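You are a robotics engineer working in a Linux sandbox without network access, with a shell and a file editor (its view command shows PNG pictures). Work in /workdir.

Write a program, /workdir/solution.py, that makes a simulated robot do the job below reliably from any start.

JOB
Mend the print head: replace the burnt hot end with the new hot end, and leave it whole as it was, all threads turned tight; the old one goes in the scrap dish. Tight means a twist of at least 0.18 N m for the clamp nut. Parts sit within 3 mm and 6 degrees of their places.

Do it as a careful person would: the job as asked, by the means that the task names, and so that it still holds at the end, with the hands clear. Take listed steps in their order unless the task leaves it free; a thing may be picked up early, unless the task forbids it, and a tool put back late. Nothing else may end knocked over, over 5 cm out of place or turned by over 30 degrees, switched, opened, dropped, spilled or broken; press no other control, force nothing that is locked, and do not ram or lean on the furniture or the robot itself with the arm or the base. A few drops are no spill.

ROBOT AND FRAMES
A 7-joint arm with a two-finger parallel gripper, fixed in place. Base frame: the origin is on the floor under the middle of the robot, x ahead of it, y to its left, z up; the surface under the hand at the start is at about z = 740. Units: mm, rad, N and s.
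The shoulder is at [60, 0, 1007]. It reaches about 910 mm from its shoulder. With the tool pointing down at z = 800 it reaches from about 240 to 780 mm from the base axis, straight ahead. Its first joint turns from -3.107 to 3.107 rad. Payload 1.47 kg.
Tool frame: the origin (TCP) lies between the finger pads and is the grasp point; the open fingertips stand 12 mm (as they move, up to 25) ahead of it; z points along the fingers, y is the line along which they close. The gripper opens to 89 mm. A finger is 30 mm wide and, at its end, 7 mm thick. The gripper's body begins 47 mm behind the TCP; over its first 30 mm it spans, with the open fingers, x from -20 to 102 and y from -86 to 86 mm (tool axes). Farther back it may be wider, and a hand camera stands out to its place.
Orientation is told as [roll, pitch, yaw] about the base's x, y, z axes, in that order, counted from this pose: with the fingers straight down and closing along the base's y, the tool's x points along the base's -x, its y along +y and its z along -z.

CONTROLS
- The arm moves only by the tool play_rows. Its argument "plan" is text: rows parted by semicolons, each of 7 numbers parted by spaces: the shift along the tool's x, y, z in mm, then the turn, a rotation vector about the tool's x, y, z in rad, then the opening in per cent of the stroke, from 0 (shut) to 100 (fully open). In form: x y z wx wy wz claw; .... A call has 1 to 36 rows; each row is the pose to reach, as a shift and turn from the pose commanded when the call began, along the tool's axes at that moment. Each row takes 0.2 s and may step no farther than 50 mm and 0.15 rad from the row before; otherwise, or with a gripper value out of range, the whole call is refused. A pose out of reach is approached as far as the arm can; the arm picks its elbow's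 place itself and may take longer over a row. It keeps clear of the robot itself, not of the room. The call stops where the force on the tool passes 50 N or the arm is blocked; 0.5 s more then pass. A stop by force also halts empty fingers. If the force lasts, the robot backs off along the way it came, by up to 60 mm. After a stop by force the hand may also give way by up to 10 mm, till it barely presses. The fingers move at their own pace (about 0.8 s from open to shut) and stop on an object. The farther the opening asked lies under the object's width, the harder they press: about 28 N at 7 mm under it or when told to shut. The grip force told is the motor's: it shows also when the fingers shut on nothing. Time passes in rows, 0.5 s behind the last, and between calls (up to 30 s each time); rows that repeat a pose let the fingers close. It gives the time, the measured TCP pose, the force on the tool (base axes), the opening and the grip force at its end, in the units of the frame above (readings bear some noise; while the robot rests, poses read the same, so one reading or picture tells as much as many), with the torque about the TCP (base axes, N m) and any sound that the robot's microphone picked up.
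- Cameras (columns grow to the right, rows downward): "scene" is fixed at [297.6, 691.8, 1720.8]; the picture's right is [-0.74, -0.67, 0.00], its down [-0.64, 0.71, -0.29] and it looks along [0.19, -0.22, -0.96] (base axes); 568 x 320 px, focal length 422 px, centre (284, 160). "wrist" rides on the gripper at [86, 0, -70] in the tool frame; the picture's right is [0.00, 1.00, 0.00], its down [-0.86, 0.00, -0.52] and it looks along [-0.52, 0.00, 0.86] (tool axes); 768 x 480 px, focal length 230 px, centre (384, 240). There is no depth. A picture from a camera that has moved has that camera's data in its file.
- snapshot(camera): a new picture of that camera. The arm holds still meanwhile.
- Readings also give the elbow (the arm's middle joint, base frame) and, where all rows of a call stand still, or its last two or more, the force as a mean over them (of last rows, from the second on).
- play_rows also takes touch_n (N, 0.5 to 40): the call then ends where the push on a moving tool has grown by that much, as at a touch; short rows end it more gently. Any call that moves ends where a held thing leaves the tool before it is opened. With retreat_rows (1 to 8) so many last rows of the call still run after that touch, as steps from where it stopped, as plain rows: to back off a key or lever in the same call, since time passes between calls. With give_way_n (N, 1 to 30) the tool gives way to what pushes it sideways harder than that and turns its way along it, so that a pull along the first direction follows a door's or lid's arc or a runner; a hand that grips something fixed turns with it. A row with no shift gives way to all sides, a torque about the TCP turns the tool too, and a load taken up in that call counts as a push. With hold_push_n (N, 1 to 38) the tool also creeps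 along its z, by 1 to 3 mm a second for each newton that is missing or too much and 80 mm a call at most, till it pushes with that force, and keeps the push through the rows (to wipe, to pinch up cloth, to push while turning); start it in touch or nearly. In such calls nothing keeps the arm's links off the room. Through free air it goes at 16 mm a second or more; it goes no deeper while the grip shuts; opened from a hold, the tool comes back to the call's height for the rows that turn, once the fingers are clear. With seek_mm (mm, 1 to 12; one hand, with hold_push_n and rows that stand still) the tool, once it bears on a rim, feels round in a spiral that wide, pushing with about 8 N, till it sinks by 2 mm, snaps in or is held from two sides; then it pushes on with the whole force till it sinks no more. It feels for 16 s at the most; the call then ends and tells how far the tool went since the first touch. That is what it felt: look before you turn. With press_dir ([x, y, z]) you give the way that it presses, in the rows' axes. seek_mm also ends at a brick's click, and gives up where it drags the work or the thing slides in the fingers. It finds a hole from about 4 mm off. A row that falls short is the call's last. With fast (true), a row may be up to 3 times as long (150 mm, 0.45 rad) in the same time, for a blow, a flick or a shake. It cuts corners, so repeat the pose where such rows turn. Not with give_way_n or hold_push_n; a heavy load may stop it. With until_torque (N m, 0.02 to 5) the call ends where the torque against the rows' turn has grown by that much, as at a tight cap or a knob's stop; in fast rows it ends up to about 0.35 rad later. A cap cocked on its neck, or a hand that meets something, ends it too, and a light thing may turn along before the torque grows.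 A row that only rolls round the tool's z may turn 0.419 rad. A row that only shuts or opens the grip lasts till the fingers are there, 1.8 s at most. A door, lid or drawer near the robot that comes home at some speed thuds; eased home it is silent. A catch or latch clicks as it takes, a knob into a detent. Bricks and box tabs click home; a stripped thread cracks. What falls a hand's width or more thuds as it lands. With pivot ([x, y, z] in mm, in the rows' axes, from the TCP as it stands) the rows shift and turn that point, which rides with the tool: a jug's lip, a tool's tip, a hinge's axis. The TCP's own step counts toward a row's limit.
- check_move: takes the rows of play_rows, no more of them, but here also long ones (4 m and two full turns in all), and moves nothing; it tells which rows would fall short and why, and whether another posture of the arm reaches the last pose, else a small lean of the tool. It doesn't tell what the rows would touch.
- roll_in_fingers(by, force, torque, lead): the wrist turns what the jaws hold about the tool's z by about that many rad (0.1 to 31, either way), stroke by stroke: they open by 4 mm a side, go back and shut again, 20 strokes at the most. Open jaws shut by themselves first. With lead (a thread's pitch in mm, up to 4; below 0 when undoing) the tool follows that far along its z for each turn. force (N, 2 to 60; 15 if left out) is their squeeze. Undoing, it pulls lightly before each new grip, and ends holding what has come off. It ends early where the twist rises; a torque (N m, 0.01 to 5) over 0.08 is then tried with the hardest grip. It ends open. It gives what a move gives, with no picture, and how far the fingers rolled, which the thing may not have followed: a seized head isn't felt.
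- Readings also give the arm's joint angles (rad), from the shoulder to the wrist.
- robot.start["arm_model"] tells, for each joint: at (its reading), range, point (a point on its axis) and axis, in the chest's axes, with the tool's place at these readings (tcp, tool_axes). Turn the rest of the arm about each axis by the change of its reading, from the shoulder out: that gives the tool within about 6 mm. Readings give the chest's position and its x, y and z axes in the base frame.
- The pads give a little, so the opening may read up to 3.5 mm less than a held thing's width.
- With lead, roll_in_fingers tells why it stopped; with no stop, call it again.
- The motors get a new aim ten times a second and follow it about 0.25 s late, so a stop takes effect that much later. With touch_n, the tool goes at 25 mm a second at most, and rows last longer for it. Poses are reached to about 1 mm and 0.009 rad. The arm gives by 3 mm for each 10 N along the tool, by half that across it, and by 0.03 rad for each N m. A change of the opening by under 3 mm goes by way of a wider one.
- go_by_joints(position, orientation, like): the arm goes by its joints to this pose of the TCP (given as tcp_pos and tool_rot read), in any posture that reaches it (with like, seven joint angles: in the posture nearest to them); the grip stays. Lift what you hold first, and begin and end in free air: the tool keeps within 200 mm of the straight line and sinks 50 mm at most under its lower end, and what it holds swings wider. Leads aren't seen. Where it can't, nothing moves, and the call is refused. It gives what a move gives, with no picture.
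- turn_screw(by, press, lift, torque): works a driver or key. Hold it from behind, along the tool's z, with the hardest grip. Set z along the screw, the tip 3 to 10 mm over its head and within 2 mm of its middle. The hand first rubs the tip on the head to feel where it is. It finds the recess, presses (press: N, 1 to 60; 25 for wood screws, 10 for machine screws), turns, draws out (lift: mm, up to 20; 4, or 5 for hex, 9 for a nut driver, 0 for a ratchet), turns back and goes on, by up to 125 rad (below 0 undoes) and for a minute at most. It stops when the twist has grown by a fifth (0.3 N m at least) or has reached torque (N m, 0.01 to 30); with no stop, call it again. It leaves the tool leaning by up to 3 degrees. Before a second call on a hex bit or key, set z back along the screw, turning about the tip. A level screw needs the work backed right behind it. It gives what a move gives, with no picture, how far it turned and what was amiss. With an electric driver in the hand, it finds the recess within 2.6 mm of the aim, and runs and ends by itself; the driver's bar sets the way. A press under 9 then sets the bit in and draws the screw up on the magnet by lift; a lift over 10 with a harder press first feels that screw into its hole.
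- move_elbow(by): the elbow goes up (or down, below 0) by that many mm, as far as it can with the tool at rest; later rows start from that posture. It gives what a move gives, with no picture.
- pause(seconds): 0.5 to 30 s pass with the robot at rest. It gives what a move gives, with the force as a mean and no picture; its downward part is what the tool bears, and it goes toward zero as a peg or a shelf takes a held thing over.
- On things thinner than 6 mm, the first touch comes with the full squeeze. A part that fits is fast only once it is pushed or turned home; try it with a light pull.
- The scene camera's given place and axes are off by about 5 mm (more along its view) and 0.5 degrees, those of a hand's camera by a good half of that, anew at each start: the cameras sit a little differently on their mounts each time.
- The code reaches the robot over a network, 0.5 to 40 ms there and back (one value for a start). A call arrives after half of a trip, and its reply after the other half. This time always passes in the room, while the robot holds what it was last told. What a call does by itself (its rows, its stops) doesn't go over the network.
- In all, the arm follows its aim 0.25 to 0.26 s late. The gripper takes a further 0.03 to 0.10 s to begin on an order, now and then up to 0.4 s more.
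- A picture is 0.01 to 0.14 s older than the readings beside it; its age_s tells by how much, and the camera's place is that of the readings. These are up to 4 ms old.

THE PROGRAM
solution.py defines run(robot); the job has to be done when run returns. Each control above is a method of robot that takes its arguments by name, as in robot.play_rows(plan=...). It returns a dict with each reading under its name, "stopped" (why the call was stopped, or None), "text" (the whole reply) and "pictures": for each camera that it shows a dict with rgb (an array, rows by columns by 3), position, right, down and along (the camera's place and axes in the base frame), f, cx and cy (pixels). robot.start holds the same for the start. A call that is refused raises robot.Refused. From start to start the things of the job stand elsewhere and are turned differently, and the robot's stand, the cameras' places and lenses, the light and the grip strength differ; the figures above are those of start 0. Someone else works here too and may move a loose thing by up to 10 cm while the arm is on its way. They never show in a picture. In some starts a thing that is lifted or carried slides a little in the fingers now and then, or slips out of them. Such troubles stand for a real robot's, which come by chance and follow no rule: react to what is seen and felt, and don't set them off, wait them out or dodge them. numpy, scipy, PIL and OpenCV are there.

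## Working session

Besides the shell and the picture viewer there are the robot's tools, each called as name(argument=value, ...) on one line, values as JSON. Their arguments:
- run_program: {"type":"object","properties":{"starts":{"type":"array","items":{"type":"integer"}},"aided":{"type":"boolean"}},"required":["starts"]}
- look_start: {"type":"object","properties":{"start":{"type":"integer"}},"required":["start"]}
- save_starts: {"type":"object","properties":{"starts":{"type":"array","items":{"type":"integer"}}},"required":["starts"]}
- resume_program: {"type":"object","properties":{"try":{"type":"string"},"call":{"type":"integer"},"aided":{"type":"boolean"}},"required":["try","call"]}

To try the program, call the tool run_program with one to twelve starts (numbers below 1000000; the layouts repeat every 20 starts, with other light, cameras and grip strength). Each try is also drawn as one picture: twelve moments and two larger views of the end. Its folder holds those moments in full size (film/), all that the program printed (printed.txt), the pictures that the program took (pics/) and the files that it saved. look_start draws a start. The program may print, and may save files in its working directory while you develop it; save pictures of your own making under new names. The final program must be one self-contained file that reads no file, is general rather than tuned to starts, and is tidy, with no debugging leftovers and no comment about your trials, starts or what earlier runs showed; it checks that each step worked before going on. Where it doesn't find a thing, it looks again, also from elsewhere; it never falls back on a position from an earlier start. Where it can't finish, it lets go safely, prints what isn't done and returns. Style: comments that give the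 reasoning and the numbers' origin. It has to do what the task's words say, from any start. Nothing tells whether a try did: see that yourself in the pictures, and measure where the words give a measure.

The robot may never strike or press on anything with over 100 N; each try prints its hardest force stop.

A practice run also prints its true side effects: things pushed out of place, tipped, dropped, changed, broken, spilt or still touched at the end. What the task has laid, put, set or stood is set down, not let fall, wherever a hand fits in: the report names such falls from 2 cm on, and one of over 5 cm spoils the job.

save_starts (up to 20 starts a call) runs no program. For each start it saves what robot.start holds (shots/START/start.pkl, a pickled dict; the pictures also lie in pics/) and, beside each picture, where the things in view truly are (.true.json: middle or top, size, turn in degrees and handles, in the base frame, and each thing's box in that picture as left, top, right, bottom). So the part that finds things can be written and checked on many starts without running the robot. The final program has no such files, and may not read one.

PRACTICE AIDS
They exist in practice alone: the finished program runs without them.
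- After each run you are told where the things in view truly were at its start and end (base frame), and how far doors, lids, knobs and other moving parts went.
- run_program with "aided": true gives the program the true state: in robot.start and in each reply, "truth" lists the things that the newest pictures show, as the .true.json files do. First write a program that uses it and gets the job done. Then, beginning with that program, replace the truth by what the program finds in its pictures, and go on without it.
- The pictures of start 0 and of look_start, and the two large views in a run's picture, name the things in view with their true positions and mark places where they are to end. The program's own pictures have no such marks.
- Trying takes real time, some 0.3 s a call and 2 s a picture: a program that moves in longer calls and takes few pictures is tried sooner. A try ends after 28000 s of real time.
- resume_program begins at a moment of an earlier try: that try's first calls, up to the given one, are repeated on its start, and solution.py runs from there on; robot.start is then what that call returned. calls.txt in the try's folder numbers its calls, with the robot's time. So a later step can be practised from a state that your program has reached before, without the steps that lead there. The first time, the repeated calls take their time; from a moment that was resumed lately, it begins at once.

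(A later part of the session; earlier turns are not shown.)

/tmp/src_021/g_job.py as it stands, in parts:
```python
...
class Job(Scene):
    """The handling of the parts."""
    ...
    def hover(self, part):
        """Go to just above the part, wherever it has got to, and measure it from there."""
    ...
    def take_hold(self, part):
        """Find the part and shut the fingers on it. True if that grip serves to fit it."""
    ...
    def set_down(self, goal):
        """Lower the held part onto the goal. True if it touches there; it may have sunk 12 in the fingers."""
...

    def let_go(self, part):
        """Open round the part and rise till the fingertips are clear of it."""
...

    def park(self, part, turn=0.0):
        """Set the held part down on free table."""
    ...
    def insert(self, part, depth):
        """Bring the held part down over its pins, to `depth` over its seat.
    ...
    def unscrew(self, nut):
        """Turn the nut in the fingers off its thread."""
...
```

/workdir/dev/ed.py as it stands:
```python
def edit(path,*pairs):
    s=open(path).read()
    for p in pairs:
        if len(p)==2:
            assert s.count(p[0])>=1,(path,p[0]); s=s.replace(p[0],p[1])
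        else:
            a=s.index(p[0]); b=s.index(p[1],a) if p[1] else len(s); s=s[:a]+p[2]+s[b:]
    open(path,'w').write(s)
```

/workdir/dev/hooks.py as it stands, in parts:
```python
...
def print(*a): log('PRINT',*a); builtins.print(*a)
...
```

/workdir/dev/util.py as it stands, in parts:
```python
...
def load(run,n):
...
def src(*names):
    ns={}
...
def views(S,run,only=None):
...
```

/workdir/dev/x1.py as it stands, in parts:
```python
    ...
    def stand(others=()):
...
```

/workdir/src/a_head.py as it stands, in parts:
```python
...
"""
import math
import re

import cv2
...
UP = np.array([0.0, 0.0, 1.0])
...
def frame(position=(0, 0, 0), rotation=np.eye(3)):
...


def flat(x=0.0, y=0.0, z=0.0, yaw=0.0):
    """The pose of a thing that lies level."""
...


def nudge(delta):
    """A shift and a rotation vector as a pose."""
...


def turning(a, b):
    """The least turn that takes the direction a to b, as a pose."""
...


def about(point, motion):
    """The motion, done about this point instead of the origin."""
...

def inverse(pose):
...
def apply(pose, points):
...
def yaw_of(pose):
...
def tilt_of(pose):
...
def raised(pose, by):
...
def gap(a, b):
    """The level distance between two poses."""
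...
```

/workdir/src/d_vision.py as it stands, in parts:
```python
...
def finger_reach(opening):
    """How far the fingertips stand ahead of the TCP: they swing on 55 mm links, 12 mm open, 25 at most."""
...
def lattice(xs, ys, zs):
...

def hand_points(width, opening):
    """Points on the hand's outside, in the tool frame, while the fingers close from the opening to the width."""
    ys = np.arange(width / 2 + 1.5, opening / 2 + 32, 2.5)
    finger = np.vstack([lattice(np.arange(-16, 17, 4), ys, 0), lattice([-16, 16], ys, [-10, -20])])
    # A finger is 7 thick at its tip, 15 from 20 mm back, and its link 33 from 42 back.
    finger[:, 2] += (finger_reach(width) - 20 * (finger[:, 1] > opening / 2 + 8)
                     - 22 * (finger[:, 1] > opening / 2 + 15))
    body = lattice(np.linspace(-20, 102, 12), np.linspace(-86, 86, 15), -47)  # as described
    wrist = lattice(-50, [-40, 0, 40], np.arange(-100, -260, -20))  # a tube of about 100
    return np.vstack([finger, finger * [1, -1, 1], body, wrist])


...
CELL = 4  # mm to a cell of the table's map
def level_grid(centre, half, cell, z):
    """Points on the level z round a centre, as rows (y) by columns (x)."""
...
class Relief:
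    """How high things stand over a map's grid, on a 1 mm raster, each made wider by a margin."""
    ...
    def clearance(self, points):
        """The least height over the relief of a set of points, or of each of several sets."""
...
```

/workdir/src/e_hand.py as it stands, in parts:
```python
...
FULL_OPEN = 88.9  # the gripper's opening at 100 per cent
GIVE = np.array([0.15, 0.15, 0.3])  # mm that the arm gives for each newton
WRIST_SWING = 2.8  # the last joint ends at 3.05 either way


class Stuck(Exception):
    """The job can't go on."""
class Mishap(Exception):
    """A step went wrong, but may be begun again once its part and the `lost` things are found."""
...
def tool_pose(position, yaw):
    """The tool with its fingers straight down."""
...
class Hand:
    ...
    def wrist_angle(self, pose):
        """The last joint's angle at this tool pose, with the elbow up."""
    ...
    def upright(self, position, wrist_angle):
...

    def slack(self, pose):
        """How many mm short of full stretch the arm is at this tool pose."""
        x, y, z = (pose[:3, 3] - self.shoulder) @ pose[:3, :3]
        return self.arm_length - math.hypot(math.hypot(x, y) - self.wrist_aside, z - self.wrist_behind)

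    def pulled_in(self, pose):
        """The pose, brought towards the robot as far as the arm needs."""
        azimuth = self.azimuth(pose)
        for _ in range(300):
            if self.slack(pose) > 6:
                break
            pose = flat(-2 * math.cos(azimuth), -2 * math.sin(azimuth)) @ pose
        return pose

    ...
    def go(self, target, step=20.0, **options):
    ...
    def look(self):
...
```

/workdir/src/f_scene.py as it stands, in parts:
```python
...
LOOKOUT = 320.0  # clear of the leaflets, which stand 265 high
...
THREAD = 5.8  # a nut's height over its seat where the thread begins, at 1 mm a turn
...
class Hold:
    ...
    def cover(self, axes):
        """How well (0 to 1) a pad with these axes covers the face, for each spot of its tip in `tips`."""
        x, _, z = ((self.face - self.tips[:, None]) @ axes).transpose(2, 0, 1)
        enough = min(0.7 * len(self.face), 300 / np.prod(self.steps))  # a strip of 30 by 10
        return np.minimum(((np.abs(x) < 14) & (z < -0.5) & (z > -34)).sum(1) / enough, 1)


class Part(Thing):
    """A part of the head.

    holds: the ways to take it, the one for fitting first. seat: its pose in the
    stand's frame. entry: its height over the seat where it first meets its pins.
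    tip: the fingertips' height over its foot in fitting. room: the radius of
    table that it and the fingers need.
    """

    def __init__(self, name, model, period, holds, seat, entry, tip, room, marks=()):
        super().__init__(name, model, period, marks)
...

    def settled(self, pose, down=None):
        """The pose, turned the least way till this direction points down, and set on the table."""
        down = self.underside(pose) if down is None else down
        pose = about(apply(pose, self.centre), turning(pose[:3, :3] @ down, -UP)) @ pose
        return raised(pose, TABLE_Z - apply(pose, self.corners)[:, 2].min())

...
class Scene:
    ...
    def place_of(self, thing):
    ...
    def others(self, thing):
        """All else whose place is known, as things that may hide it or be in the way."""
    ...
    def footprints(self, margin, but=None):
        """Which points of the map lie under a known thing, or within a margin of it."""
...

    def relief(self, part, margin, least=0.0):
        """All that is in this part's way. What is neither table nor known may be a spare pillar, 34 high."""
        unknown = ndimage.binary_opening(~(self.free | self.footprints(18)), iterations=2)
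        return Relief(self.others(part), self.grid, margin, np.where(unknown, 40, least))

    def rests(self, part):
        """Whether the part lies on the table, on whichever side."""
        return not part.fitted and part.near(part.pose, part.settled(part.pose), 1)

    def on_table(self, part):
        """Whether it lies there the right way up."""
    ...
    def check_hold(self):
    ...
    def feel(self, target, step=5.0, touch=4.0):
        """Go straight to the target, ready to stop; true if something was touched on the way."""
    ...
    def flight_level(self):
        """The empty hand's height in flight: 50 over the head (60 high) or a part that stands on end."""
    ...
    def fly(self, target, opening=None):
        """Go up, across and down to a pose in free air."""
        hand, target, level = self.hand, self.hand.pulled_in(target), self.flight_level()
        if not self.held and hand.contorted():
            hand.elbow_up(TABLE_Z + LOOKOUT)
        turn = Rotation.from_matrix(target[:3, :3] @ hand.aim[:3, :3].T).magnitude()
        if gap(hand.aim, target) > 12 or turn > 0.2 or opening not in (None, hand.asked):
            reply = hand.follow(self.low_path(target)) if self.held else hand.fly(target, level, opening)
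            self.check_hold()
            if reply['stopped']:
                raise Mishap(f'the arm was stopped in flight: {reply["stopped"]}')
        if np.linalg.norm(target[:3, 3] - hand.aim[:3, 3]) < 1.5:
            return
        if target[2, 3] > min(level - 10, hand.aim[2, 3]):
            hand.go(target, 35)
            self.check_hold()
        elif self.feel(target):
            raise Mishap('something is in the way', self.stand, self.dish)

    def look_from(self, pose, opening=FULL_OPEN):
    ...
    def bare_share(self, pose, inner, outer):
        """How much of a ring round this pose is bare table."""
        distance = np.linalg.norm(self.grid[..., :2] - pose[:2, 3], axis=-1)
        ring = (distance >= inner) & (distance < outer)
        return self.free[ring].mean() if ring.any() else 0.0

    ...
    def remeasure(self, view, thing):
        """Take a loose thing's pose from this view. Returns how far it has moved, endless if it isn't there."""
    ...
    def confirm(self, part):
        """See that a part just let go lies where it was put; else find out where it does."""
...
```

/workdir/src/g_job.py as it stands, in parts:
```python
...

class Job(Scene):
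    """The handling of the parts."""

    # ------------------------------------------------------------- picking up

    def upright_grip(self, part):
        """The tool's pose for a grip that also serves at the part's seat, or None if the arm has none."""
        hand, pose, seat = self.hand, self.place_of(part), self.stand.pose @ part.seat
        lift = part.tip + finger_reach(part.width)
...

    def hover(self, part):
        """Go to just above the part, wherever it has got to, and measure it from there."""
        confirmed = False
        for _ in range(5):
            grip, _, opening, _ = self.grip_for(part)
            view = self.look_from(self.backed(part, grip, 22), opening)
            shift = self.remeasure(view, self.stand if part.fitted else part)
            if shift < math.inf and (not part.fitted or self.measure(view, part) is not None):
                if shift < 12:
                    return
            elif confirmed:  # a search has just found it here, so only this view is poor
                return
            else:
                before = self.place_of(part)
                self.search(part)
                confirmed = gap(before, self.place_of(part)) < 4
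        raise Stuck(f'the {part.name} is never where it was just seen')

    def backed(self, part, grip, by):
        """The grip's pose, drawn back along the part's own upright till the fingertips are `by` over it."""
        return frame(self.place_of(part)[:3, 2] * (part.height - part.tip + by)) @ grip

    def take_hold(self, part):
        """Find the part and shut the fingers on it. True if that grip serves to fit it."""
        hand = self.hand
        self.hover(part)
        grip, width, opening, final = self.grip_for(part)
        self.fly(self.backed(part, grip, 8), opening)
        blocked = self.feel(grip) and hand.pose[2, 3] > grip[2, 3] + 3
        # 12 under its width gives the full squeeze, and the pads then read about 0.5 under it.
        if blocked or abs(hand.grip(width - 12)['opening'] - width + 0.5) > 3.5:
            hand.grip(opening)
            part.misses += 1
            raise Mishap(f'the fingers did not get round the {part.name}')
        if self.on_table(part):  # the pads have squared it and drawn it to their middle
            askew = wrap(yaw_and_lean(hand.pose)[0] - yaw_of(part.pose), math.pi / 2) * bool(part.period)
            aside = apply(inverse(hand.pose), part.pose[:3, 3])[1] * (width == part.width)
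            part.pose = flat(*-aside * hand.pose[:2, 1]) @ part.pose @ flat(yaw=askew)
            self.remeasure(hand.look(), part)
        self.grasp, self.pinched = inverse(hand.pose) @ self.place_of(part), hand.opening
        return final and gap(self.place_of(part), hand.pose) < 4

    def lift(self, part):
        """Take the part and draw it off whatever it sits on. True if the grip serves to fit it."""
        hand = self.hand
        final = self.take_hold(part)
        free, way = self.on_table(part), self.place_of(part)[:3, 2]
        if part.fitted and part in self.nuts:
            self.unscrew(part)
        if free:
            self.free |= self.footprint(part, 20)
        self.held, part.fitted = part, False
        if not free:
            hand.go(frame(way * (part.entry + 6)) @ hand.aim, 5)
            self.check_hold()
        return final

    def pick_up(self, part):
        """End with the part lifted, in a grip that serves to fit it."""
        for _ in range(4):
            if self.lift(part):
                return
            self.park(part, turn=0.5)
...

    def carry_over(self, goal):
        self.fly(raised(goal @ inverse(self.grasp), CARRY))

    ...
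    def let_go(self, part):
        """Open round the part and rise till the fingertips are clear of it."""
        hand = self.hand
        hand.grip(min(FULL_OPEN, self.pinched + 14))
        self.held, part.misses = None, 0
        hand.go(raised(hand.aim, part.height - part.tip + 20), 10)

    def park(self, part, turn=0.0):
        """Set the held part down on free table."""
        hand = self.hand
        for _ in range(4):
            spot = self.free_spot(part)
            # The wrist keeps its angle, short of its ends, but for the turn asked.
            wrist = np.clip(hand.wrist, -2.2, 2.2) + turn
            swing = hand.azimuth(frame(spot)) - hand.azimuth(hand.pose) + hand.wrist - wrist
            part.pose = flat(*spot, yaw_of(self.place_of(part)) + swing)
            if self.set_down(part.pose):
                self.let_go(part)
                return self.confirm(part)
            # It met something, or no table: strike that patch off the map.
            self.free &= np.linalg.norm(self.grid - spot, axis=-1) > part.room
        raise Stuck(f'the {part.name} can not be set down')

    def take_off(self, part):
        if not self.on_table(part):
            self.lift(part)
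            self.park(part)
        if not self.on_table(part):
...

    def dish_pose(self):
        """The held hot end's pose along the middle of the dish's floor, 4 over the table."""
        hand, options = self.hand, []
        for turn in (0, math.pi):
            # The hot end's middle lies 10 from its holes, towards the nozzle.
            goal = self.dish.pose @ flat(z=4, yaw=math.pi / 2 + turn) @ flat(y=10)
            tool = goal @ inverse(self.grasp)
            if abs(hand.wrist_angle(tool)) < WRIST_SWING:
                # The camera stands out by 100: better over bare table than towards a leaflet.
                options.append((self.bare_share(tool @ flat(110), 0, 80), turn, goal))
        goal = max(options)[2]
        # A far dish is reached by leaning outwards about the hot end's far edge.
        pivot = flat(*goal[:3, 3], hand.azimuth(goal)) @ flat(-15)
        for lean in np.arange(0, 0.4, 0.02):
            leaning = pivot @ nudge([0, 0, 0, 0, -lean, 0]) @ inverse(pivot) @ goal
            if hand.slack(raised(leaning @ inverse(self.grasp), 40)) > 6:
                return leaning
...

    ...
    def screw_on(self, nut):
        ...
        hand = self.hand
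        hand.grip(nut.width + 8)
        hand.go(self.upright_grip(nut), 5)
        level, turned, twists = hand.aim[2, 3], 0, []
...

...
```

View /tmp/m.png

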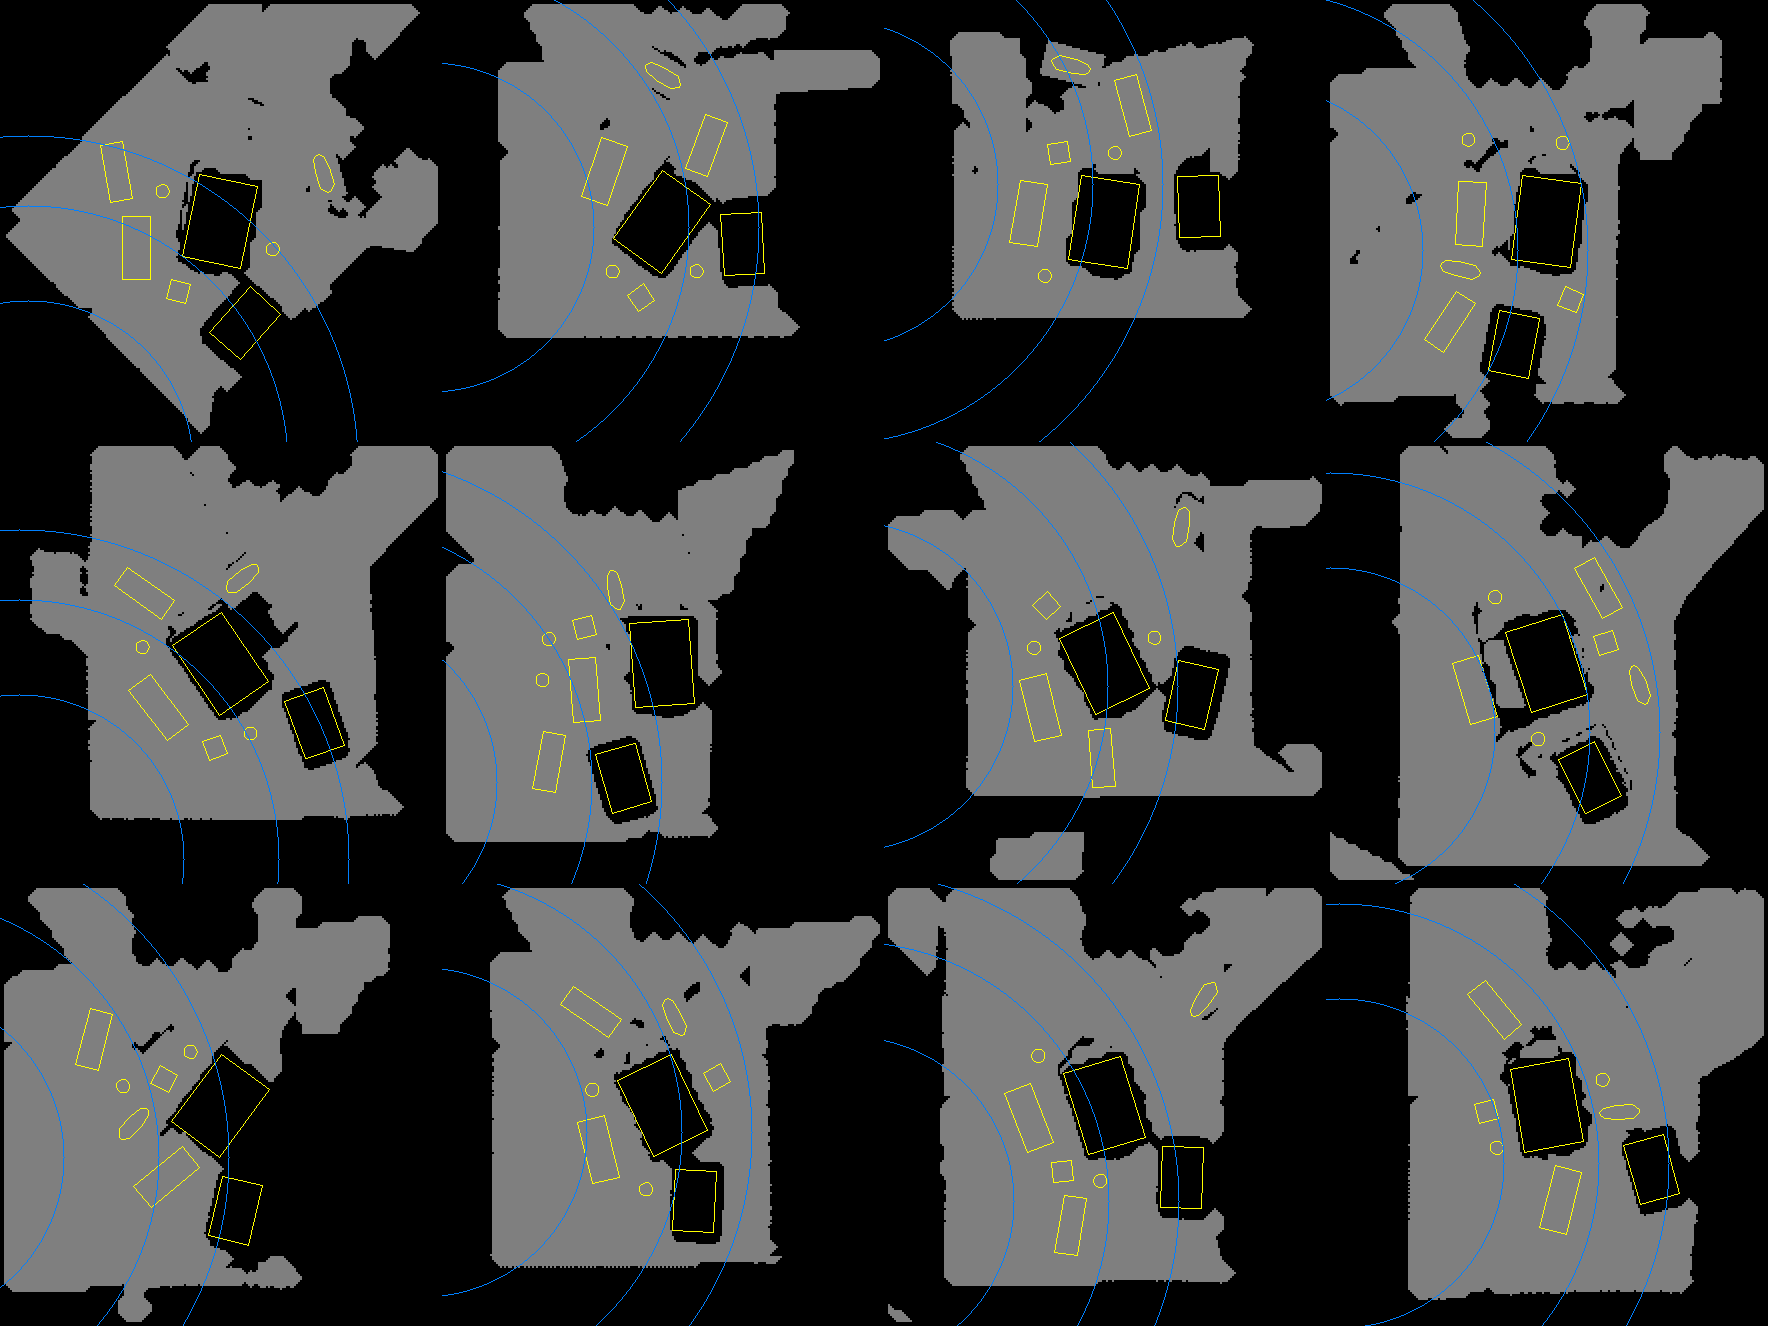

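View /workdir/start0/pics/000_scene.png

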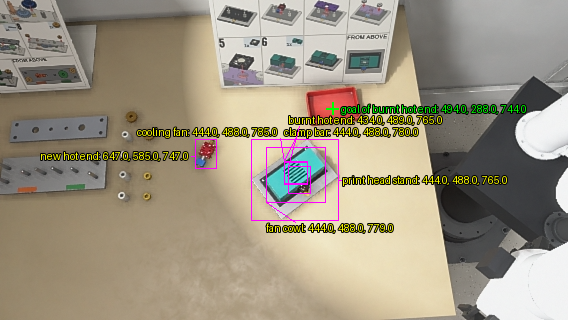

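```bash
cd /workdir && git mv 2>/dev/null; mv src/g_job.py src/h_job.py && cat > src/g_plan.py <<'EOF'

# --------------------------------------------------------- grips and free places

# pose: the tool's. square: the same without any skew. down: the side on which the part can then be
# set down, in its own frame. final: the grip serves to fit it.
Grip = namedtuple('Grip', 'pose square width opening down final')
LEANS = [nudge([0, 0, 0, 0, lean, 0]) for lean in np.arange(64) * math.pi / 32]


class Planner(Scene):
    """Chooses where to take a part and where to lay it.

    A part in the head or flat on the table is taken from straight above. Else the
    tool leans about the line along which the fingers close: that adds reach, meets
    a fallen part squarely, and lets it be set down a quarter turn on.
    """

    def upright_grip(self, part):
        """The grip that also serves at the part's seat, or None if the arm has none."""
        hand, pose, seat = self.hand, self.place_of(part), self.stand.pose @ part.seat
        lift = part.tip + finger_reach(part.width)
        if not part.period:
            # A nut on its stud is held 5.8 higher: there the fingers turn above the fan's pins.
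            tools = [hand.upright(pose[:3, 3] + (lift + THREAD * part.fitted) * UP, -math.pi / 2)]
        else:
            tools = []
            for turn in yaw_of(part.holds[0].pose) + np.array([0, math.pi]):
                here, there = (tool_pose(p[:3, 3] + lift * UP, yaw_of(p) + turn) for p in (pose, seat))
                if max(abs(hand.wrist_angle(here)), abs(hand.wrist_angle(there))) < WRIST_SWING:
                    tools.append(here)
        for tool in tools:
            if hand.slack(tool) > (1 if part.fitted else 8):
                return Grip(tool, tool, part.width, part.width + 14, -UP, True)
        return None

    def clear_of_leaflets(self, tool):
        """Whether the wrist of a leaning tool keeps off the far parts of the map that aren't seen to be table."""
        far = np.linalg.norm(self.grid[..., :2] - self.hand.shoulder[:2], axis=-1) > 480
        unseen = ndimage.binary_opening(~(self.free | self.footprints(18)), iterations=8)
        wrist = apply(tool, lattice([-50, 50], [-60, 0, 60], np.arange(-100, -340, -40)))
        return Relief([], self.grid, 10, LOOKOUT * (far & unseen)).clearance(wrist) > 0

    def grips_at(self, part, pose, hold, square, skew, reliefs):
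        """With the tool turned like `square`, at a hold's middle: the best grip for each side to set down on.

        Yields scores and grips. A score counts 4 for each millimetre that the hand lacks in room.
        """
        hand, face, reach = self.hand, square[1], finger_reach(hold.width)
        attitude = square[0][:3, :3]
        tool = frame(face[:3, 3], flat(yaw=skew)[:3, :3] @ attitude) @ flat(z=-reach)
        opening = min(FULL_OPEN, hold.width + 11 + 55 * abs(skew))
        shifts, corners = hold.tips @ face[:3, :3].T, apply(pose, part.corners) - face[:3, 3]
        usable = hand.reaches(tool, shifts)
        if not usable.any() or skew and opening == FULL_OPEN:
            return
        cover = hold.cover(face[:3, :3].T @ attitude)
        # The part may reach 45 in between the fingers; then come their links.
        usable &= (cover > 0) & (shifts @ attitude[:, 2] - (corners @ attitude[:, 2]).min() < 45)
        if not usable.any():
            return
        shifts, cover, lean = shifts[usable], cover[usable], tilt_of(tool)
        points = hand_points(hold.width, opening)
        room = reliefs[lean > 0.5].clearance(apply(tool, points) + shifts[:, None])
        # A camera over bare table is far from the leaflet.
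        merit = (4 * np.minimum(room, 1.5) + 6 * cover - 0.04 * np.linalg.norm(shifts, axis=1)
                 - 3 * lean + 2 * self.bare_share(tool @ flat(90), 0, 60))
        for down in np.vstack([face[:3, [0, 2]].T, -face[:3, [0, 2]].T]):
            side, lean_then = down @ pose[:3, :3], math.acos(np.clip(attitude[:, 2] @ down, -1, 1))
            over_table = (corners @ down).max() - shifts @ down - ((points - reach * UP) @ attitude.T @ down).max()
            turns_over = lean > 0.5 and down[2] > -0.3
            scores = np.where((over_table > 1.5) & ((room > 1) | (not turns_over)), merit, -np.inf)
            best = frame(shifts[scores.argmax()])
            if (lean_then < MOST_LEAN and np.isfinite(scores.max())
                    and (not turns_over or self.clear_of_leaflets(best @ tool))):
                yield (scores.max() - 3 * lean_then - 20 * part.turns_to_go(side),
                       Grip(best @ tool, best @ frame(face[:3, 3], attitude), hold.width, opening, side, False))
EOF
echo
```

```text
(no output)
```

```bash
cat /tmp/r1.out
```

```text
(no output)
```

```bash
cd /workdir && python3 - <<'EOF'
import sys; sys.path.insert(0,'dev')
from ed import edit
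edit('src/g_plan.py',("    def clear_of_leaflets(self, tool):","",'''    def grips(self, part, pose, skews=(0,), margin=8):
        """The ways to take the part at this pose, best first: one for each pair of faces and way round.

        The scores are on the scale of 4 for each millimetre that the hand lacks in room.
        """
        hand, tight, wide, leaflets = self.hand, self.relief(part, 1), self.relief(part, margin), self.leaflets()

        def rate(hold, face, axes, skew):
            """With the tool turned like that: the best spot for each side that the part could be laid on."""
            square, reach = face @ axes, finger_reach(hold.width)
            tool = about(face[:3, 3], flat(yaw=skew)) @ square @ flat(z=-reach)
            opening, lean = hold.width + 11 + 55 * abs(skew), tilt_of(tool)
            shifts, corners = hold.tips @ face[:3, :3].T, apply(pose, part.corners) - face[:3, 3]
            usable = hand.reaches(tool, shifts)
            if not usable.any() or skew and opening > FULL_OPEN:
                return
            cover, fingers = hold.cover(axes[:3, :3]), square[:3, 2]
            # The part may reach 45 in between the fingers; then come their links.
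            usable &= (cover > 0) & (shifts @ fingers - (corners @ fingers).min() < 45)
            if not usable.any():
                return
            shifts, points = shifts[usable], hand_points(hold.width, min(opening, FULL_OPEN))
            room = (wide if lean > 0.5 else tight).clearance(apply(tool, points) + shifts[:, None])
            merit = (4 * np.minimum(room, 1.5) + 6 * cover[usable] - 0.04 * np.linalg.norm(shifts, axis=1)
                     + 2 * self.bare_share(tool @ flat(90), 0, 60))  # a camera over table is far from a leaflet
            points = (points - reach * UP) @ square[:3, :3].T
            for down in (*face[:3, ::2].T[:2], *-face[:3, ::2].T[:2]):
                side, lean_then = down @ pose[:3, :3], math.acos(np.clip(fingers @ down, -1, 1))
                over_table = (corners @ down).max() - shifts @ down - (points @ down).max()
                daring = lean > 0.5 and down[2] > -0.3  # a turn over can wait for a roomier place
                scores = np.where((over_table > 1.5) & ((room > 1) | (not daring)), merit, -np.inf)
                best = frame(shifts[scores.argmax()])
                if (lean_then < MOST_LEAN and np.isfinite(scores.max())
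                        and (not daring or leaflets.clearance(apply(best @ tool, WRIST)) > 0)):
                    yield (scores.max() - 3 * (lean + lean_then) - 20 * part.turns_to_go(side),
                           Grip(best @ tool, best @ square, hold.width, min(opening, FULL_OPEN), side, False))

        found = []
        for hold, spin, way in itertools.product(part.holds, part.spins(pose), (0, math.pi)):
            face = pose @ flat(yaw=spin) @ hold.pose
            if abs(face[2, 1]) < 0.8:  # else a finger would have to get under the part
                rated = [option for lean in LEANS for skew in skews
                         for option in rate(hold, face, lean @ flat(yaw=way), skew)]
                found += sorted(rated, key=lambda option: option[0])[-1:]
        return [grip for _, grip in sorted(found, key=lambda option: -option[0])]

    def grip_for(self, part):
        """The grip to try next. Each miss passes on to the next best."""
        if part.fitted or self.on_table(part) and not part.misses:
            grip = self.upright_grip(part)
            if grip and (part.fitted or self.relief(part, 1).clearance(
                    apply(grip.pose, hand_points(grip.width, grip.opening))) > 1):
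                return grip
        # Only a lean towards a far part adds reach, so that may be taken askew: the pads square it.
        grips = [] if part.fitted else self.grips(part, part.pose) or self.grips(part, part.pose, (-0.4, 0.4))
        if not grips:
            raise Stuck(f'the {part.name} is out of reach')
        return grips[part.misses % len(grips)]

    def backed(self, part, grip, by):
        """The grip's pose, drawn up along the pads till the fingertips are `by` over the part."""
        way = UP - grip.pose[2, 1] * grip.pose[:3, 1]
        way /= np.linalg.norm(way)
        tips = apply(grip.pose, lattice([-15, 15], 0, finger_reach(grip.width)))
        depth = (apply(self.place_of(part), part.model[0].corners) @ way).max() - (tips @ way).min()
        return frame(way * (depth + by)) @ grip.pose

    def free_spots(self, part):
        """The middles of bare patches of table for this part: first those near the stand and in easy reach."""
        free = self.free & ~self.footprints(12, but=part)
        room = CELL * ndimage.distance_transform_edt(np.pad(free, 1))[1:-1, 1:-1]
        reach = np.linalg.norm(self.grid[..., :2] - self.hand.shoulder[:2], axis=-1)
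        cost = np.linalg.norm(self.grid[..., :2] - self.stand.pose[:2, 3], axis=-1) + 0.3 * np.abs(reach - 450)
        cost[(room < part.room) | (reach < 270) | (reach > 660)] = np.inf
        while np.isfinite(cost.min()):
            spot = self.grid.reshape(-1, 3)[cost.argmin()]
            yield spot
            cost[np.linalg.norm(self.grid - spot, axis=-1) < 50] = np.inf

    def parking_place(self, part, turn):
        """A pose on free table for the held part. If it isn't upright there, one from which it can be turned on."""
        hand, pose = self.hand, part.settled(self.place_of(part), self.down)
        tool, turns = pose @ inverse(self.grasp), part.turns_to_go(self.down)
        wrist, plain, goals = hand.wrist_angle(tool), tilt_of(tool) < 0.3, []
        # The wrist keeps its angle, short of its ends, but for the turn asked. A lean goes sideways or outwards.
        angles = ([np.clip(wrist, -2.2, 2.2) + turn] if plain and not turns
                  else sorted((-math.pi / 2, 0, math.pi / 2), key=lambda angle: abs(angle - wrist)))
        relief, leaflets, points = self.relief(part, 14), self.leaflets(), hand_points(self.pinched, self.pinched + 14)
        for spot, angle in itertools.product(self.free_spots(part), angles):
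            swing = hand.azimuth(frame(spot)) - hand.azimuth(pose) + wrist - angle
            move = flat(*spot[:2], 0, swing) @ flat(*-apply(pose, part.centre)[:2])
            if plain or (hand.reaches(move @ tool) and relief.clearance(apply(move @ tool, points)) > -3
                         and leaflets.clearance(apply(move @ tool, WRIST)) > 0):
                goals.append(move @ pose)
                if not turns or any(part.turns_to_go(grip.down) < turns
                                    for grip in self.grips(part, goals[-1], margin=16)):
                    return goals[-1]
        if not goals:
            raise Stuck(f'there is no free table for the {part.name}')
        return goals[0]
'''))
edit('src/a_head.py',("import math\nimport re\n","import itertools\nimport math\nimport re\nfrom collections import namedtuple\n"))
edit('src/d_vision.py',("    body = lattice(np.linspace(-20, 102, 12), np.linspace(-86, 86, 15), -47)  # as described\n    wrist = lattice(-50, [-40, 0, 40], np.arange(-100, -260, -20))  # a tube of about 100\n    return np.vstack([finger, finger * [1, -1, 1], body, wrist])\n",
"    body = lattice(np.linspace(-23, 105, 12), np.linspace(-86, 86, 15), -45)  # as described, and a little more\n    return np.vstack([finger, finger * [1, -1, 1], body, WRIST])\n"),
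("def hand_points(width","WRIST = lattice([-50, 50], [-45, -15, 15, 45], np.arange(-100, -320, -25))  # a tube of about 100\n\n\ndef hand_points(width"))
edit('src/e_hand.py',("WRIST_SWING = 2.8  # the last joint ends at 3.05 either way\n","WRIST_SWING = 2.8  # the last joint ends at 3.05 either way\nMOST_LEAN = 1.3  # beyond that the wrist would meet the table\n"),
("    def slack(self, pose):","    def pulled_in",'''    def slack(self, pose, shifts=0.0):
        """How many mm short of full stretch the arm is at this tool pose, or at each of some shifts from it."""
        x, y, z = ((pose[:3, 3] + shifts - self.shoulder) @ pose[:3, :3]).T
        return self.arm_length - np.hypot(np.hypot(x, y) - self.wrist_aside, z - self.wrist_behind)

    def reaches(self, pose, shifts=0.0):
        """Whether the tool can work at this pose over the table, and rise from there.

        The steepest leans must go sideways: outwards the wrist's housing would come down
        on the table, inwards the hand would meet the forearm. A lean adds to the last joint's angle.
        """
        lean, azimuth = math.acos(np.clip(-pose[2, 2], -1, 1)), self.azimuth(pose)
        wrist = pose[:2, 3] - self.wrist_behind * pose[:2, 2] - self.shoulder[:2]
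        sound = (lean < MOST_LEAN and -0.45 < pose[:2, 2] @ [math.cos(azimuth), math.sin(azimuth)] < 0.78
                 and abs(self.wrist_angle(pose)) < (WRIST_SWING if lean < 0.3 else 2.2)
                 and np.linalg.norm(wrist) > 190 + 80 * lean)
        return sound & (np.minimum(self.slack(pose, shifts), self.slack(pose, shifts + 40 * UP)) > 8)

'''))
edit('src/f_scene.py',('''        """How well (0 to 1) a pad with these axes covers the face, for each spot of its tip in `tips`."""''',"\n\nclass Part",'''        """How well (0 to 1) a pad with these axes covers the face, for each spot of its tip in `tips`."""
        x, _, z = ((self.face - self.tips[:, None]) @ axes).transpose(2, 0, 1)
        area = ((np.abs(x) < 14) & (z < -0.5) & (z > -34)).sum(1) * np.prod(self.steps)
        whole = len(self.face) * np.prod(self.steps)
        # A pad's corner 7.5 deep is the least that holds; a strip of 30 by 13 is ample.
        return np.where(area < min(0.4 * whole, 55), 0, np.minimum(area / min(0.7 * whole, 400), 1))
'''),
("    def settled(self, pose, down=None):",'''    def spins(self, pose):
        """Turns about its own axis that leave it looking the same, up to half a turn."""
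        if self.period:
            return np.arange(0, 3.1, self.period)
        return math.atan2(pose[2, 1], pose[2, 0]) + np.arange(0, 3.1, math.pi / 6)  # the level diameter first

    def turns_to_go(self, down):
        """How many quarter turns in the fingers bring it upright from lying on this side."""
        if abs(down[2]) > 0.7:
            return 0 if down[2] < 0 else 2
        return 1 if abs(down[0]) > 0.7 or self.period < 2 else 2  # a long part must go by way of its end

    def settled(self, pose, down=None):'''),
('''    def relief(self, part, margin, least=0.0):''',"    def rests",'''    def unknown(self, least):
        """Where the map shows neither table nor a known thing, in patches of at least that radius."""
        return ndimage.binary_opening(~(self.free | self.footprints(18)), iterations=least // CELL)

    def relief(self, part, margin, least=0.0):
        """All that is in this part's way. What is unknown may be a spare pillar, 34 high."""
        return Relief(self.others(part), self.grid, margin, np.where(self.unknown(8), 40, least))

    def leaflets(self):
        """A relief of where a leaflet may stand: any wide unknown patch on the table's far side."""
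        far = np.linalg.norm(self.grid[..., :2] - self.hand.shoulder[:2], axis=-1) > 480
        return Relief([], self.grid, 10, LOOKOUT * (far & self.unknown(32)))

'''),
("""        hand, target, level = self.hand, self.hand.pulled_in(target), self.flight_level()
""","""        hand, target, points = self.hand, self.hand.pulled_in(target), hand_points(20, 20)
        sag = max(-(points @ pose[2, :3]).min() for pose in (hand.aim, target))  # 25, but for a leaning camera
        level = self.flight_level() + max(0, sag - 25)
"""))
edit('src/h_job.py',("class Job(Scene):","class Job(Planner):"),
("    def upright_grip(self, part):","    def hover",""),
("            grip, _, opening, _ = self.grip_for(part)\n            view = self.look_from(self.backed(part, grip, 22), opening)\n","            grip = self.grip_for(part)\n            view = self.look_from(self.backed(part, grip, 22), grip.opening)\n"),
("    def backed(self, part, grip, by):","    def carry_over",'''    def take_hold(self, part):
        """Find the part and shut the fingers on it. True if that grip serves to fit it."""
        hand = self.hand
        self.hover(part)
        grip = self.grip_for(part)
        self.fly(self.backed(part, grip, 8), grip.opening)
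        blocked = self.feel(grip.pose) and hand.pose[2, 3] > grip.pose[2, 3] + 3
        # 12 under its width gives the full squeeze, and the pads then read about 0.5 under it.
        if blocked or abs(hand.grip(grip.width - 12)['opening'] - grip.width + 0.5) > 3.5:
            hand.grip(grip.opening)
            part.misses += 1
            raise Mishap(f'the fingers did not get round the {part.name}')
        if self.rests(part):  # the pads have squared it and drawn it to their middle
            middle, across = grip.square[:3, 3], hand.pose[:3, 1] * [1, 1, 0]
            part.pose = (frame(across * ((hand.pose[:3, 3] - middle) @ hand.pose[:3, 1]))
                         @ about(middle, turning(grip.square[:3, 1] * [1, 1, 0], across)) @ part.pose)
            self.remeasure(hand.look(), part)
        self.grasp, self.pinched, self.down = inverse(hand.pose) @ self.place_of(part), hand.opening, grip.down
        return grip.final and gap(self.place_of(part), hand.pose) < 4

    def lift(self, part):
        """Take the part and draw it off whatever it sits on. True if the grip serves to fit it."""
        hand = self.hand
        final = self.take_hold(part)
        free, way = self.rests(part), self.place_of(part)[:3, 2]
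        if part.fitted and part in self.nuts:
            self.unscrew(part)
        self.held, part.fitted = part, False
        if not free:  # along its own axis, in case it hangs on a pin
            hand.go(frame((way if way[2] > 0.5 else UP) * (part.entry + 6)) @ hand.aim, 5)
            self.check_hold()
        return final

    def pick_up(self, part):
        """End with the part lifted, in a grip that serves to fit it."""
        for _ in range(8):
            if self.lift(part):
                return
            self.park(part, turn=0.5)
        raise Stuck(f'the {part.name} can not be brought into a good grip')

    # ----------------------------------------------------------- setting down

'''),
("        hand.go(raised(hand.aim, part.height - part.tip + 20), 10)\n","""        top = apply(self.place_of(part), part.model[0].corners)[:, 2].max()
        tips = apply(hand.aim, lattice([-15, 15], 0, finger_reach(self.pinched)))
        hand.go(raised(hand.aim, top + 20 - tips[:, 2].min()), 10)
"""),
("    def park(self, part, turn=0.0):","    def dish_pose",'''    def park(self, part, turn=0.0):
        """Set the held part down on free table."""
        for _ in range(4):
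            part.pose = self.parking_place(part, turn)
            if self.set_down(part.pose):
                self.let_go(part)
                return self.confirm(part)
            # It met something, or no table: strike that patch off the map.
            self.free &= np.linalg.norm(self.grid - apply(part.pose, part.centre), axis=-1) > part.room
        raise Stuck(f'the {part.name} can not be set down')

    def take_off(self, part):
        """Move a part from the head to the table. Should it fall there, it may lie on any side for now."""
        if not self.rests(part):
            self.lift(part)
            self.park(part)
        if not self.rests(part):
            raise Mishap(f'the {part.name} does not lie flat')

'''),
("hand.go(self.upright_grip(nut), 5)","hand.go(self.upright_grip(nut).pose, 5)"))
EOF
cat /tmp/r1.out; pgrep -f r1.py | head -1; dev/build.sh
```

```text
5921
```

```bash
cd /workdir && cat > dev/p1.py <<'EOF'
# offline: chain the planner from awkward attitudes on saved maps
import sys,time,pickle,glob,random; sys.path.insert(0,'/workdir/dev')
from util import *
from multiprocessing import Pool
cv2.setNumThreads(1)
S=src(); globals().update({k:S[k] for k in('flat','frame','apply','inverse','nudge','UP','tilt_of','Stuck','level_grid')})
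class R: start=pickle.load(open('/workdir/shots/0/start.pkl','rb'))
def one(c):
    n,name,down=c; random.seed(str(c)); d=f'/workdir/runs/021_start{n}'; V=pickle.load(open(d+'/views.pkl','rb'))
    rec=([v for v in V if v['ctx'] and v['ctx'][0]==('put_on',name)] or [V[-1]])[0]
    j=S['Job'](R)
    for t in j.things: t.pose=rec['places'][t.name]; t.fitted=t.name in rec['fitted']
    j.grid=level_grid(j.stand.pose[:2,3],440,4,740); j.free=cv2.imread(d+'/free.png',0)[::-1]>0
    p=[t for t in j.things if t.name==name][0]; p.fitted=False; out=[]; t0=time.time(); h=j.hand
    if down is not None:
        rel=j.relief(p,2)
        for k in range(2000):
            a=random.uniform(0,6.28); r=random.uniform(70,200); c0=j.stand.pose[:2,3]+r*np.array([math.cos(a),math.sin(a)])
            p.pose=p.settled(flat(*c0,740,random.uniform(0,6.28)),np.array(down,float)) if down[2]<1 else p.settled(flat(*c0,740,random.uniform(0,6.28))@nudge([0,0,0,3.1,0,0]))
            if rel.clearance(apply(p.pose,S['lattice'](*np.linspace(p.corners.min(0),p.corners.max(0),9).T)))>-1: break
    try:
        for k in range(7):
            g=j.grip_for(p)
            if g.final: out.append('final'); break
            j.grasp,j.pinched,j.down,j.held=inverse(g.square@flat(z=-S['finger_reach'](g.width)))@p.pose,g.width,g.down,p; h.pose=g.square@flat(z=-S['finger_reach'](g.width))
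            a=j.relief(p,1).clearance(apply(g.pose,S['hand_points'](g.width,g.opening)))
            p.pose=j.parking_place(p,0.5); j.held=None; t=p.pose@inverse(j.grasp)
            f=lambda t:f'{math.degrees(tilt_of(t))*np.sign(t[2,0]):.0f}/w{h.wrist_angle(t):.1f}/r{np.linalg.norm(t[:2,3]-h.shoulder[:2]):.0f}'
            out.append(f'[{g.width}{"s" if g.opening>g.width+12 else ""} {f(g.pose)} c{a:.0f}>{f(t)} T{p.turns_to_go(g.down)}]')
    except Stuck as e: out.append(str(e))
    return ('    ' if out[-1]=='final' else 'BAD ')+f'{n} {name} {down} '+' '.join(out)+f' {time.time()-t0:.0f}s'
if __name__=='__main__':
    K={'nu':('first nut',(0,0,1)),'ns':('first nut',(1,0,0)),'fu':('fan',(0,0,1)),'fe':('fan',(0,1,0)),'cu':('cowl',(0,0,1)),'cs':('cowl',(0,1,0)),'ce':('cowl',(1,0,0)),'bu':('clamp bar',(0,0,1)),'he':('new hot end',(1,0,0)),'h':('new hot end',None),'c':('cowl',(0,0,-1)),'b':('clamp bar',(0,0,-1)),'f':('fan',(0,0,-1))}
    C=[(int(n),*K[k]) for k in sys.argv[1].split(',') for n in sys.argv[2].split(',')]
    with Pool(int(sys.argv[3]) if len(sys.argv)>3 else 2) as P:
        for l in P.imap(one,C): print(l,flush=True)
EOF
export OMP_NUM_THREADS=1; timeout 570 python3 dev/p1.py nu,fu,cu,cs,h 100,101 1; cat /tmp/r1.out
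```

```text
BAD 100 first nut (0, 0, 1) there is no free table for the first nut 2s
    101 first nut (0, 0, 1) [26 73/w1.3/r620 c1>-17/w1.6/r543 T1] [26 -17/w-1.5/r543 c4>73/w1.6/r484 T0] final 7s
BAD 100 fan (0, 0, 1) there is no free table for the fan 2s
    101 fan (0, 0, 1) [40 -17/w2.2/r356 c2>73/w1.6/r551 T1] [40 -17/w1.5/r552 c9>73/w1.6/r495 T0] final 6s
    100 cowl (0, 0, 1) [56 28/w-0.1/r482 c13>-62/w-1.5/r425 T1] [56 -28/w1.5/r425 c74>62/w1.6/r423 T0] final 5s
    101 cowl (0, 0, 1) [56 -17/w-2.2/r356 c8>73/w-1.6/r361 T1] [56 62/w1.6/r360 c61>-28/w-1.4/r362 T0] final 7s
    100 cowl (0, 1, 0) [42 28/w-1.0/r739 c17>-62/w1.5/r533 T1] [56 51/w-0.0/r511 c63>-39/w1.5/r442 T0] final 4s
    101 cowl (0, 1, 0) [42 -34/w-2.0/r332 c19>56/w-1.6/r360 T1] [56 -22/w0.0/r379 c69>67/w1.7/r362 T0] final 5s
    100 new hot end None [79 45/w0.5/r826 c2>45/w0.0/r449 T0] final 0s
    101 new hot end None final 0s
```

```bash
cd /workdir && python3 - <<'EOF'
import sys; sys.path.insert(0,'dev')
from ed import edit
edit('src/g_plan.py',("3 * (lean + lean_then)","3 * (lean ** 2 + lean_then ** 2)"))
EOF
cat > /tmp/p2.py <<'EOF'
import sys; sys.path.insert(0,'/workdir/dev')
from p1 import *
J=S['Job']; old=J.parking_place
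def pp(j,part,turn):
    hand=j.hand; pose=part.settled(j.place_of(part),j.down); tool=pose@inverse(j.grasp); wrist=hand.wrist_angle(tool)
    rel,lf,pts=j.relief(part,14),j.leaflets(),S['hand_points'](j.pinched,j.pinched+14)
    print('tilt',tilt_of(tool),'low',apply(tool,pts)[:,2].min()-740)
    for spot in j.free_spots(part):
        o=[]
        for a in(-1.57,1.57):
            mv=flat(*spot[:2],0,hand.azimuth(frame(spot))-hand.azimuth(pose)+wrist-a)@flat(*-apply(pose,part.centre)[:2])
            o.append((bool(hand.reaches(mv@tool)),round(rel.clearance(apply(mv@tool,pts))),round(lf.clearance(apply(mv@tool,S['WRIST'])))))
        print(spot.round(),o)
    im=((rel.heights-740)*4).clip(0,255).astype(np.uint8); cv2.imwrite('/tmp/m.png',np.dstack([im,im,np.maximum(im,(lf.heights>800)*np.uint8(255))])[::-1])
    return old(j,part,turn)
J.parking_place=pp
print(one((100,'fan',(0,0,1))))
EOF
python3 /tmp/p2.py; cat /tmp/r1.out
```

```text
tilt 1.2762720155208536 low 4.588954628284682
[367. 343. 740.] [(True, -20, -297), (True, -34, 8)]
[323. 559. 740.] [(True, -46, 8), (True, -25, -297)]
[555. 419. 740.] [(True, -32, -312), (False, -46, 8)]
[327. 311. 740.] [(True, -20, -290), (True, -34, 8)]
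[271. 559. 740.] [(True, -39, 8), (True, -32, -312)]
[587. 379. 740.] [(True, -32, -312), (False, -33, 8)]
[307. 607. 740.] [(False, -39, 8), (False, -32, -312)]
[351. 267. 740.] [(True, -32, -297), (True, -34, 8)]
[275. 311. 740.] [(True, -22, -276), (True, -32, -261)]
[183. 435. 740.] [(True, -34, 8), (True, -32, -305)]
[219. 555. 740.] [(True, -29, 8), (True, -32, -312)]
[183. 487. 740.] [(True, -34, 8), (True, -32, -312)]
[255. 607. 740.] [(True, -24, 8), (False, -32, -312)]
[299. 267. 740.] [(True, -23, -276), (True, -32, 8)]
[183. 383. 740.] [(True, -26, 8), (True, -32, 8)]
[363. 215. 740.] [(True, -32, -276), (True, -27, 8)]
[171. 539. 740.] [(True, -34, 8), (True, -32, -312)]
[139. 459. 740.] [(True, -34, 8), (True, -32, -312)]
[203. 603. 740.] [(True, -24, 8), (True, -32, -312)]
[139. 407. 740.] [(True, -34, 8), (True, -33, 8)]
[127. 511. 740.] [(True, -34, 8), (True, -32, -312)]
[387. 171. 740.] [(True, -32, -276), (True, -22, 8)]
[ 87. 451. 740.] [(True, -27, 8), (True, -35, 8)]
BAD 100 fan (0, 0, 1) there is no free table for the fan 2s
```

View /tmp/m.png

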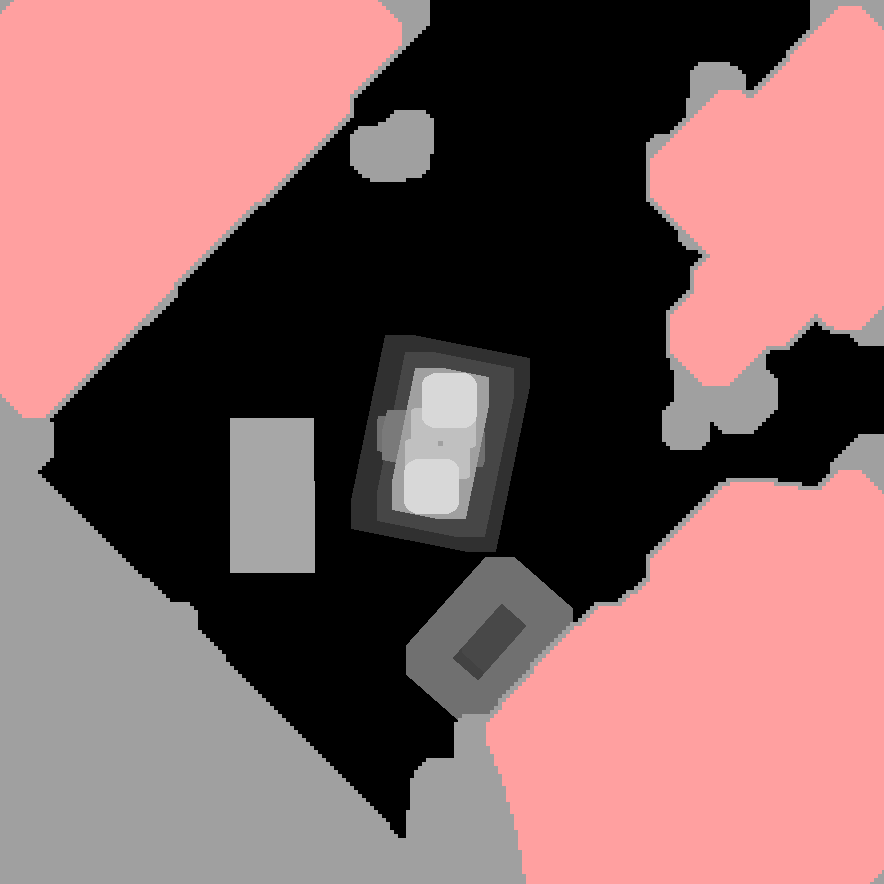

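```bash
cd /workdir && python3 - <<'EOF'
import sys; sys.path.insert(0,'dev')
from ed import edit
edit('src/f_scene.py',('''    def relief(self, part, margin, least=0.0):''',"    def rests",'''    def distances(self, point):
        return np.linalg.norm(self.grid[..., :2] - point[:2], axis=-1)

    def relief(self, part, margin, least=0.0):
        """All that is in this part's way. What is unknown may be a spare pillar, 34 high, or the table's near end."""
        unknown = self.unknown(8) & ~(self.unknown(32) & (self.distances(self.hand.shoulder) < 430))
        return Relief(self.others(part), self.grid, margin,
                      np.where(ndimage.binary_opening(unknown, iterations=2), 40, least))

    def leaflets(self):
        """A relief of where a leaflet may stand: any wide unknown patch on the table's far side."""
        return Relief([], self.grid, 10, LOOKOUT * (self.unknown(32) & (self.distances(self.hand.shoulder) > 480)))

'''),
("np.linalg.norm(self.grid[..., :2] - self.stand.pose[:2, 3], axis=-1)","self.distances(self.stand.pose[:, 3])"),
("np.linalg.norm(self.grid[..., :2] - pose[:2, 3], axis=-1)","self.distances(pose[:, 3])"))
edit('src/g_plan.py',("np.linalg.norm(self.grid[..., :2] - self.hand.shoulder[:2], axis=-1)","self.distances(self.hand.shoulder)"),
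("np.linalg.norm(self.grid[..., :2] - self.stand.pose[:2, 3], axis=-1)","self.distances(self.stand.pose[:, 3])"),
("np.linalg.norm(self.grid - spot, axis=-1)","self.distances(spot)"),
("sorted((-math.pi / 2, 0, math.pi / 2), key=lambda angle: abs(angle - wrist))","sorted(np.arange(-4, 5) * math.pi / 6, key=lambda angle: abs(angle - wrist))"))
edit('src/h_job.py',("np.linalg.norm(self.grid - apply(part.pose, part.centre), axis=-1)","self.distances(apply(part.pose, part.centre))"))
EOF
cat /tmp/r1.out; export OMP_NUM_THREADS=1; timeout 570 python3 dev/p1.py nu,fu 100,102,103,104,105,108 1
```

```text
    100 first nut (0, 0, 1) [26 -17/w2.1/r724 c-2>73/w1.1/r391 T1] [26 -17/w1.0/r409 c3>73/w1.0/r392 T0] final 4s
    102 first nut (0, 0, 1) [26 -17/w0.6/r651 c-2>73/w1.1/r318 T1] [26 -17/w1.0/r337 c3>73/w1.6/r328 T0] final 5s
    103 first nut (0, 0, 1) [26 -17/w-2.2/r625 c-2>73/w-1.1/r396 T1] [26 -17/w-1.0/r414 c3>73/w-1.0/r397 T0] final 5s
    104 first nut (0, 0, 1) [26 -17/w-2.3/r588 c-2>73/w-1.1/r361 T1] [26 -17/w-1.0/r379 c3>73/w-1.0/r362 T0] final 6s
    105 first nut (0, 0, 1) [26 28/w0.0/r796 c2>28/w-0.0/r465 T2] [26 73/w-0.7/r453 c1>-17/w-0.5/r483 T1] [26 -17/w2.6/r454 c4>73/w1.6/r467 T0] final 10s
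    108 first nut (0, 0, 1) [26 -17/w-1.6/r619 c-2>73/w1.1/r486 T1] [26 -17/w1.0/r504 c3>73/w1.0/r487 T0] final 8s
    100 fan (0, 0, 1) [40 -17/w-1.6/r699 c2>73/w-1.1/r366 T1] [40 -17/w-1.0/r389 c11>73/w-1.0/r368 T0] final 6s
    102 fan (0, 0, 1) [40 0/w-0.1/r454 c2>0/w-0.0/r449 T2] [40 -17/w-0.0/r456 c2>73/w1.1/r344 T1] [40 -17/w1.0/r366 c11>73/w1.0/r345 T0] final 14s
    103 fan (0, 0, 1) [40 -17/w1.4/r557 c2>73/w-1.1/r387 T1] [40 -17/w-1.0/r408 c11>73/w-1.0/r388 T0] final 9s
    104 fan (0, 0, 1) [40 -17/w-1.1/r636 c2>73/w-1.1/r389 T1] [40 -17/w-1.0/r411 c11>73/w-1.0/r391 T0] final 8s
    105 fan (0, 0, 1) [40 73/w0.9/r790 c2>-17/w1.0/r621 T1] [40 73/w1.1/r600 c5>-17/w1.5/r611 T0] final 6s
    108 fan (0, 0, 1) [40 -17/w0.9/r485 c2>73/w1.1/r483 T1] [40 -17/w1.0/r506 c2>73/w1.0/r485 T0] final 8s
```

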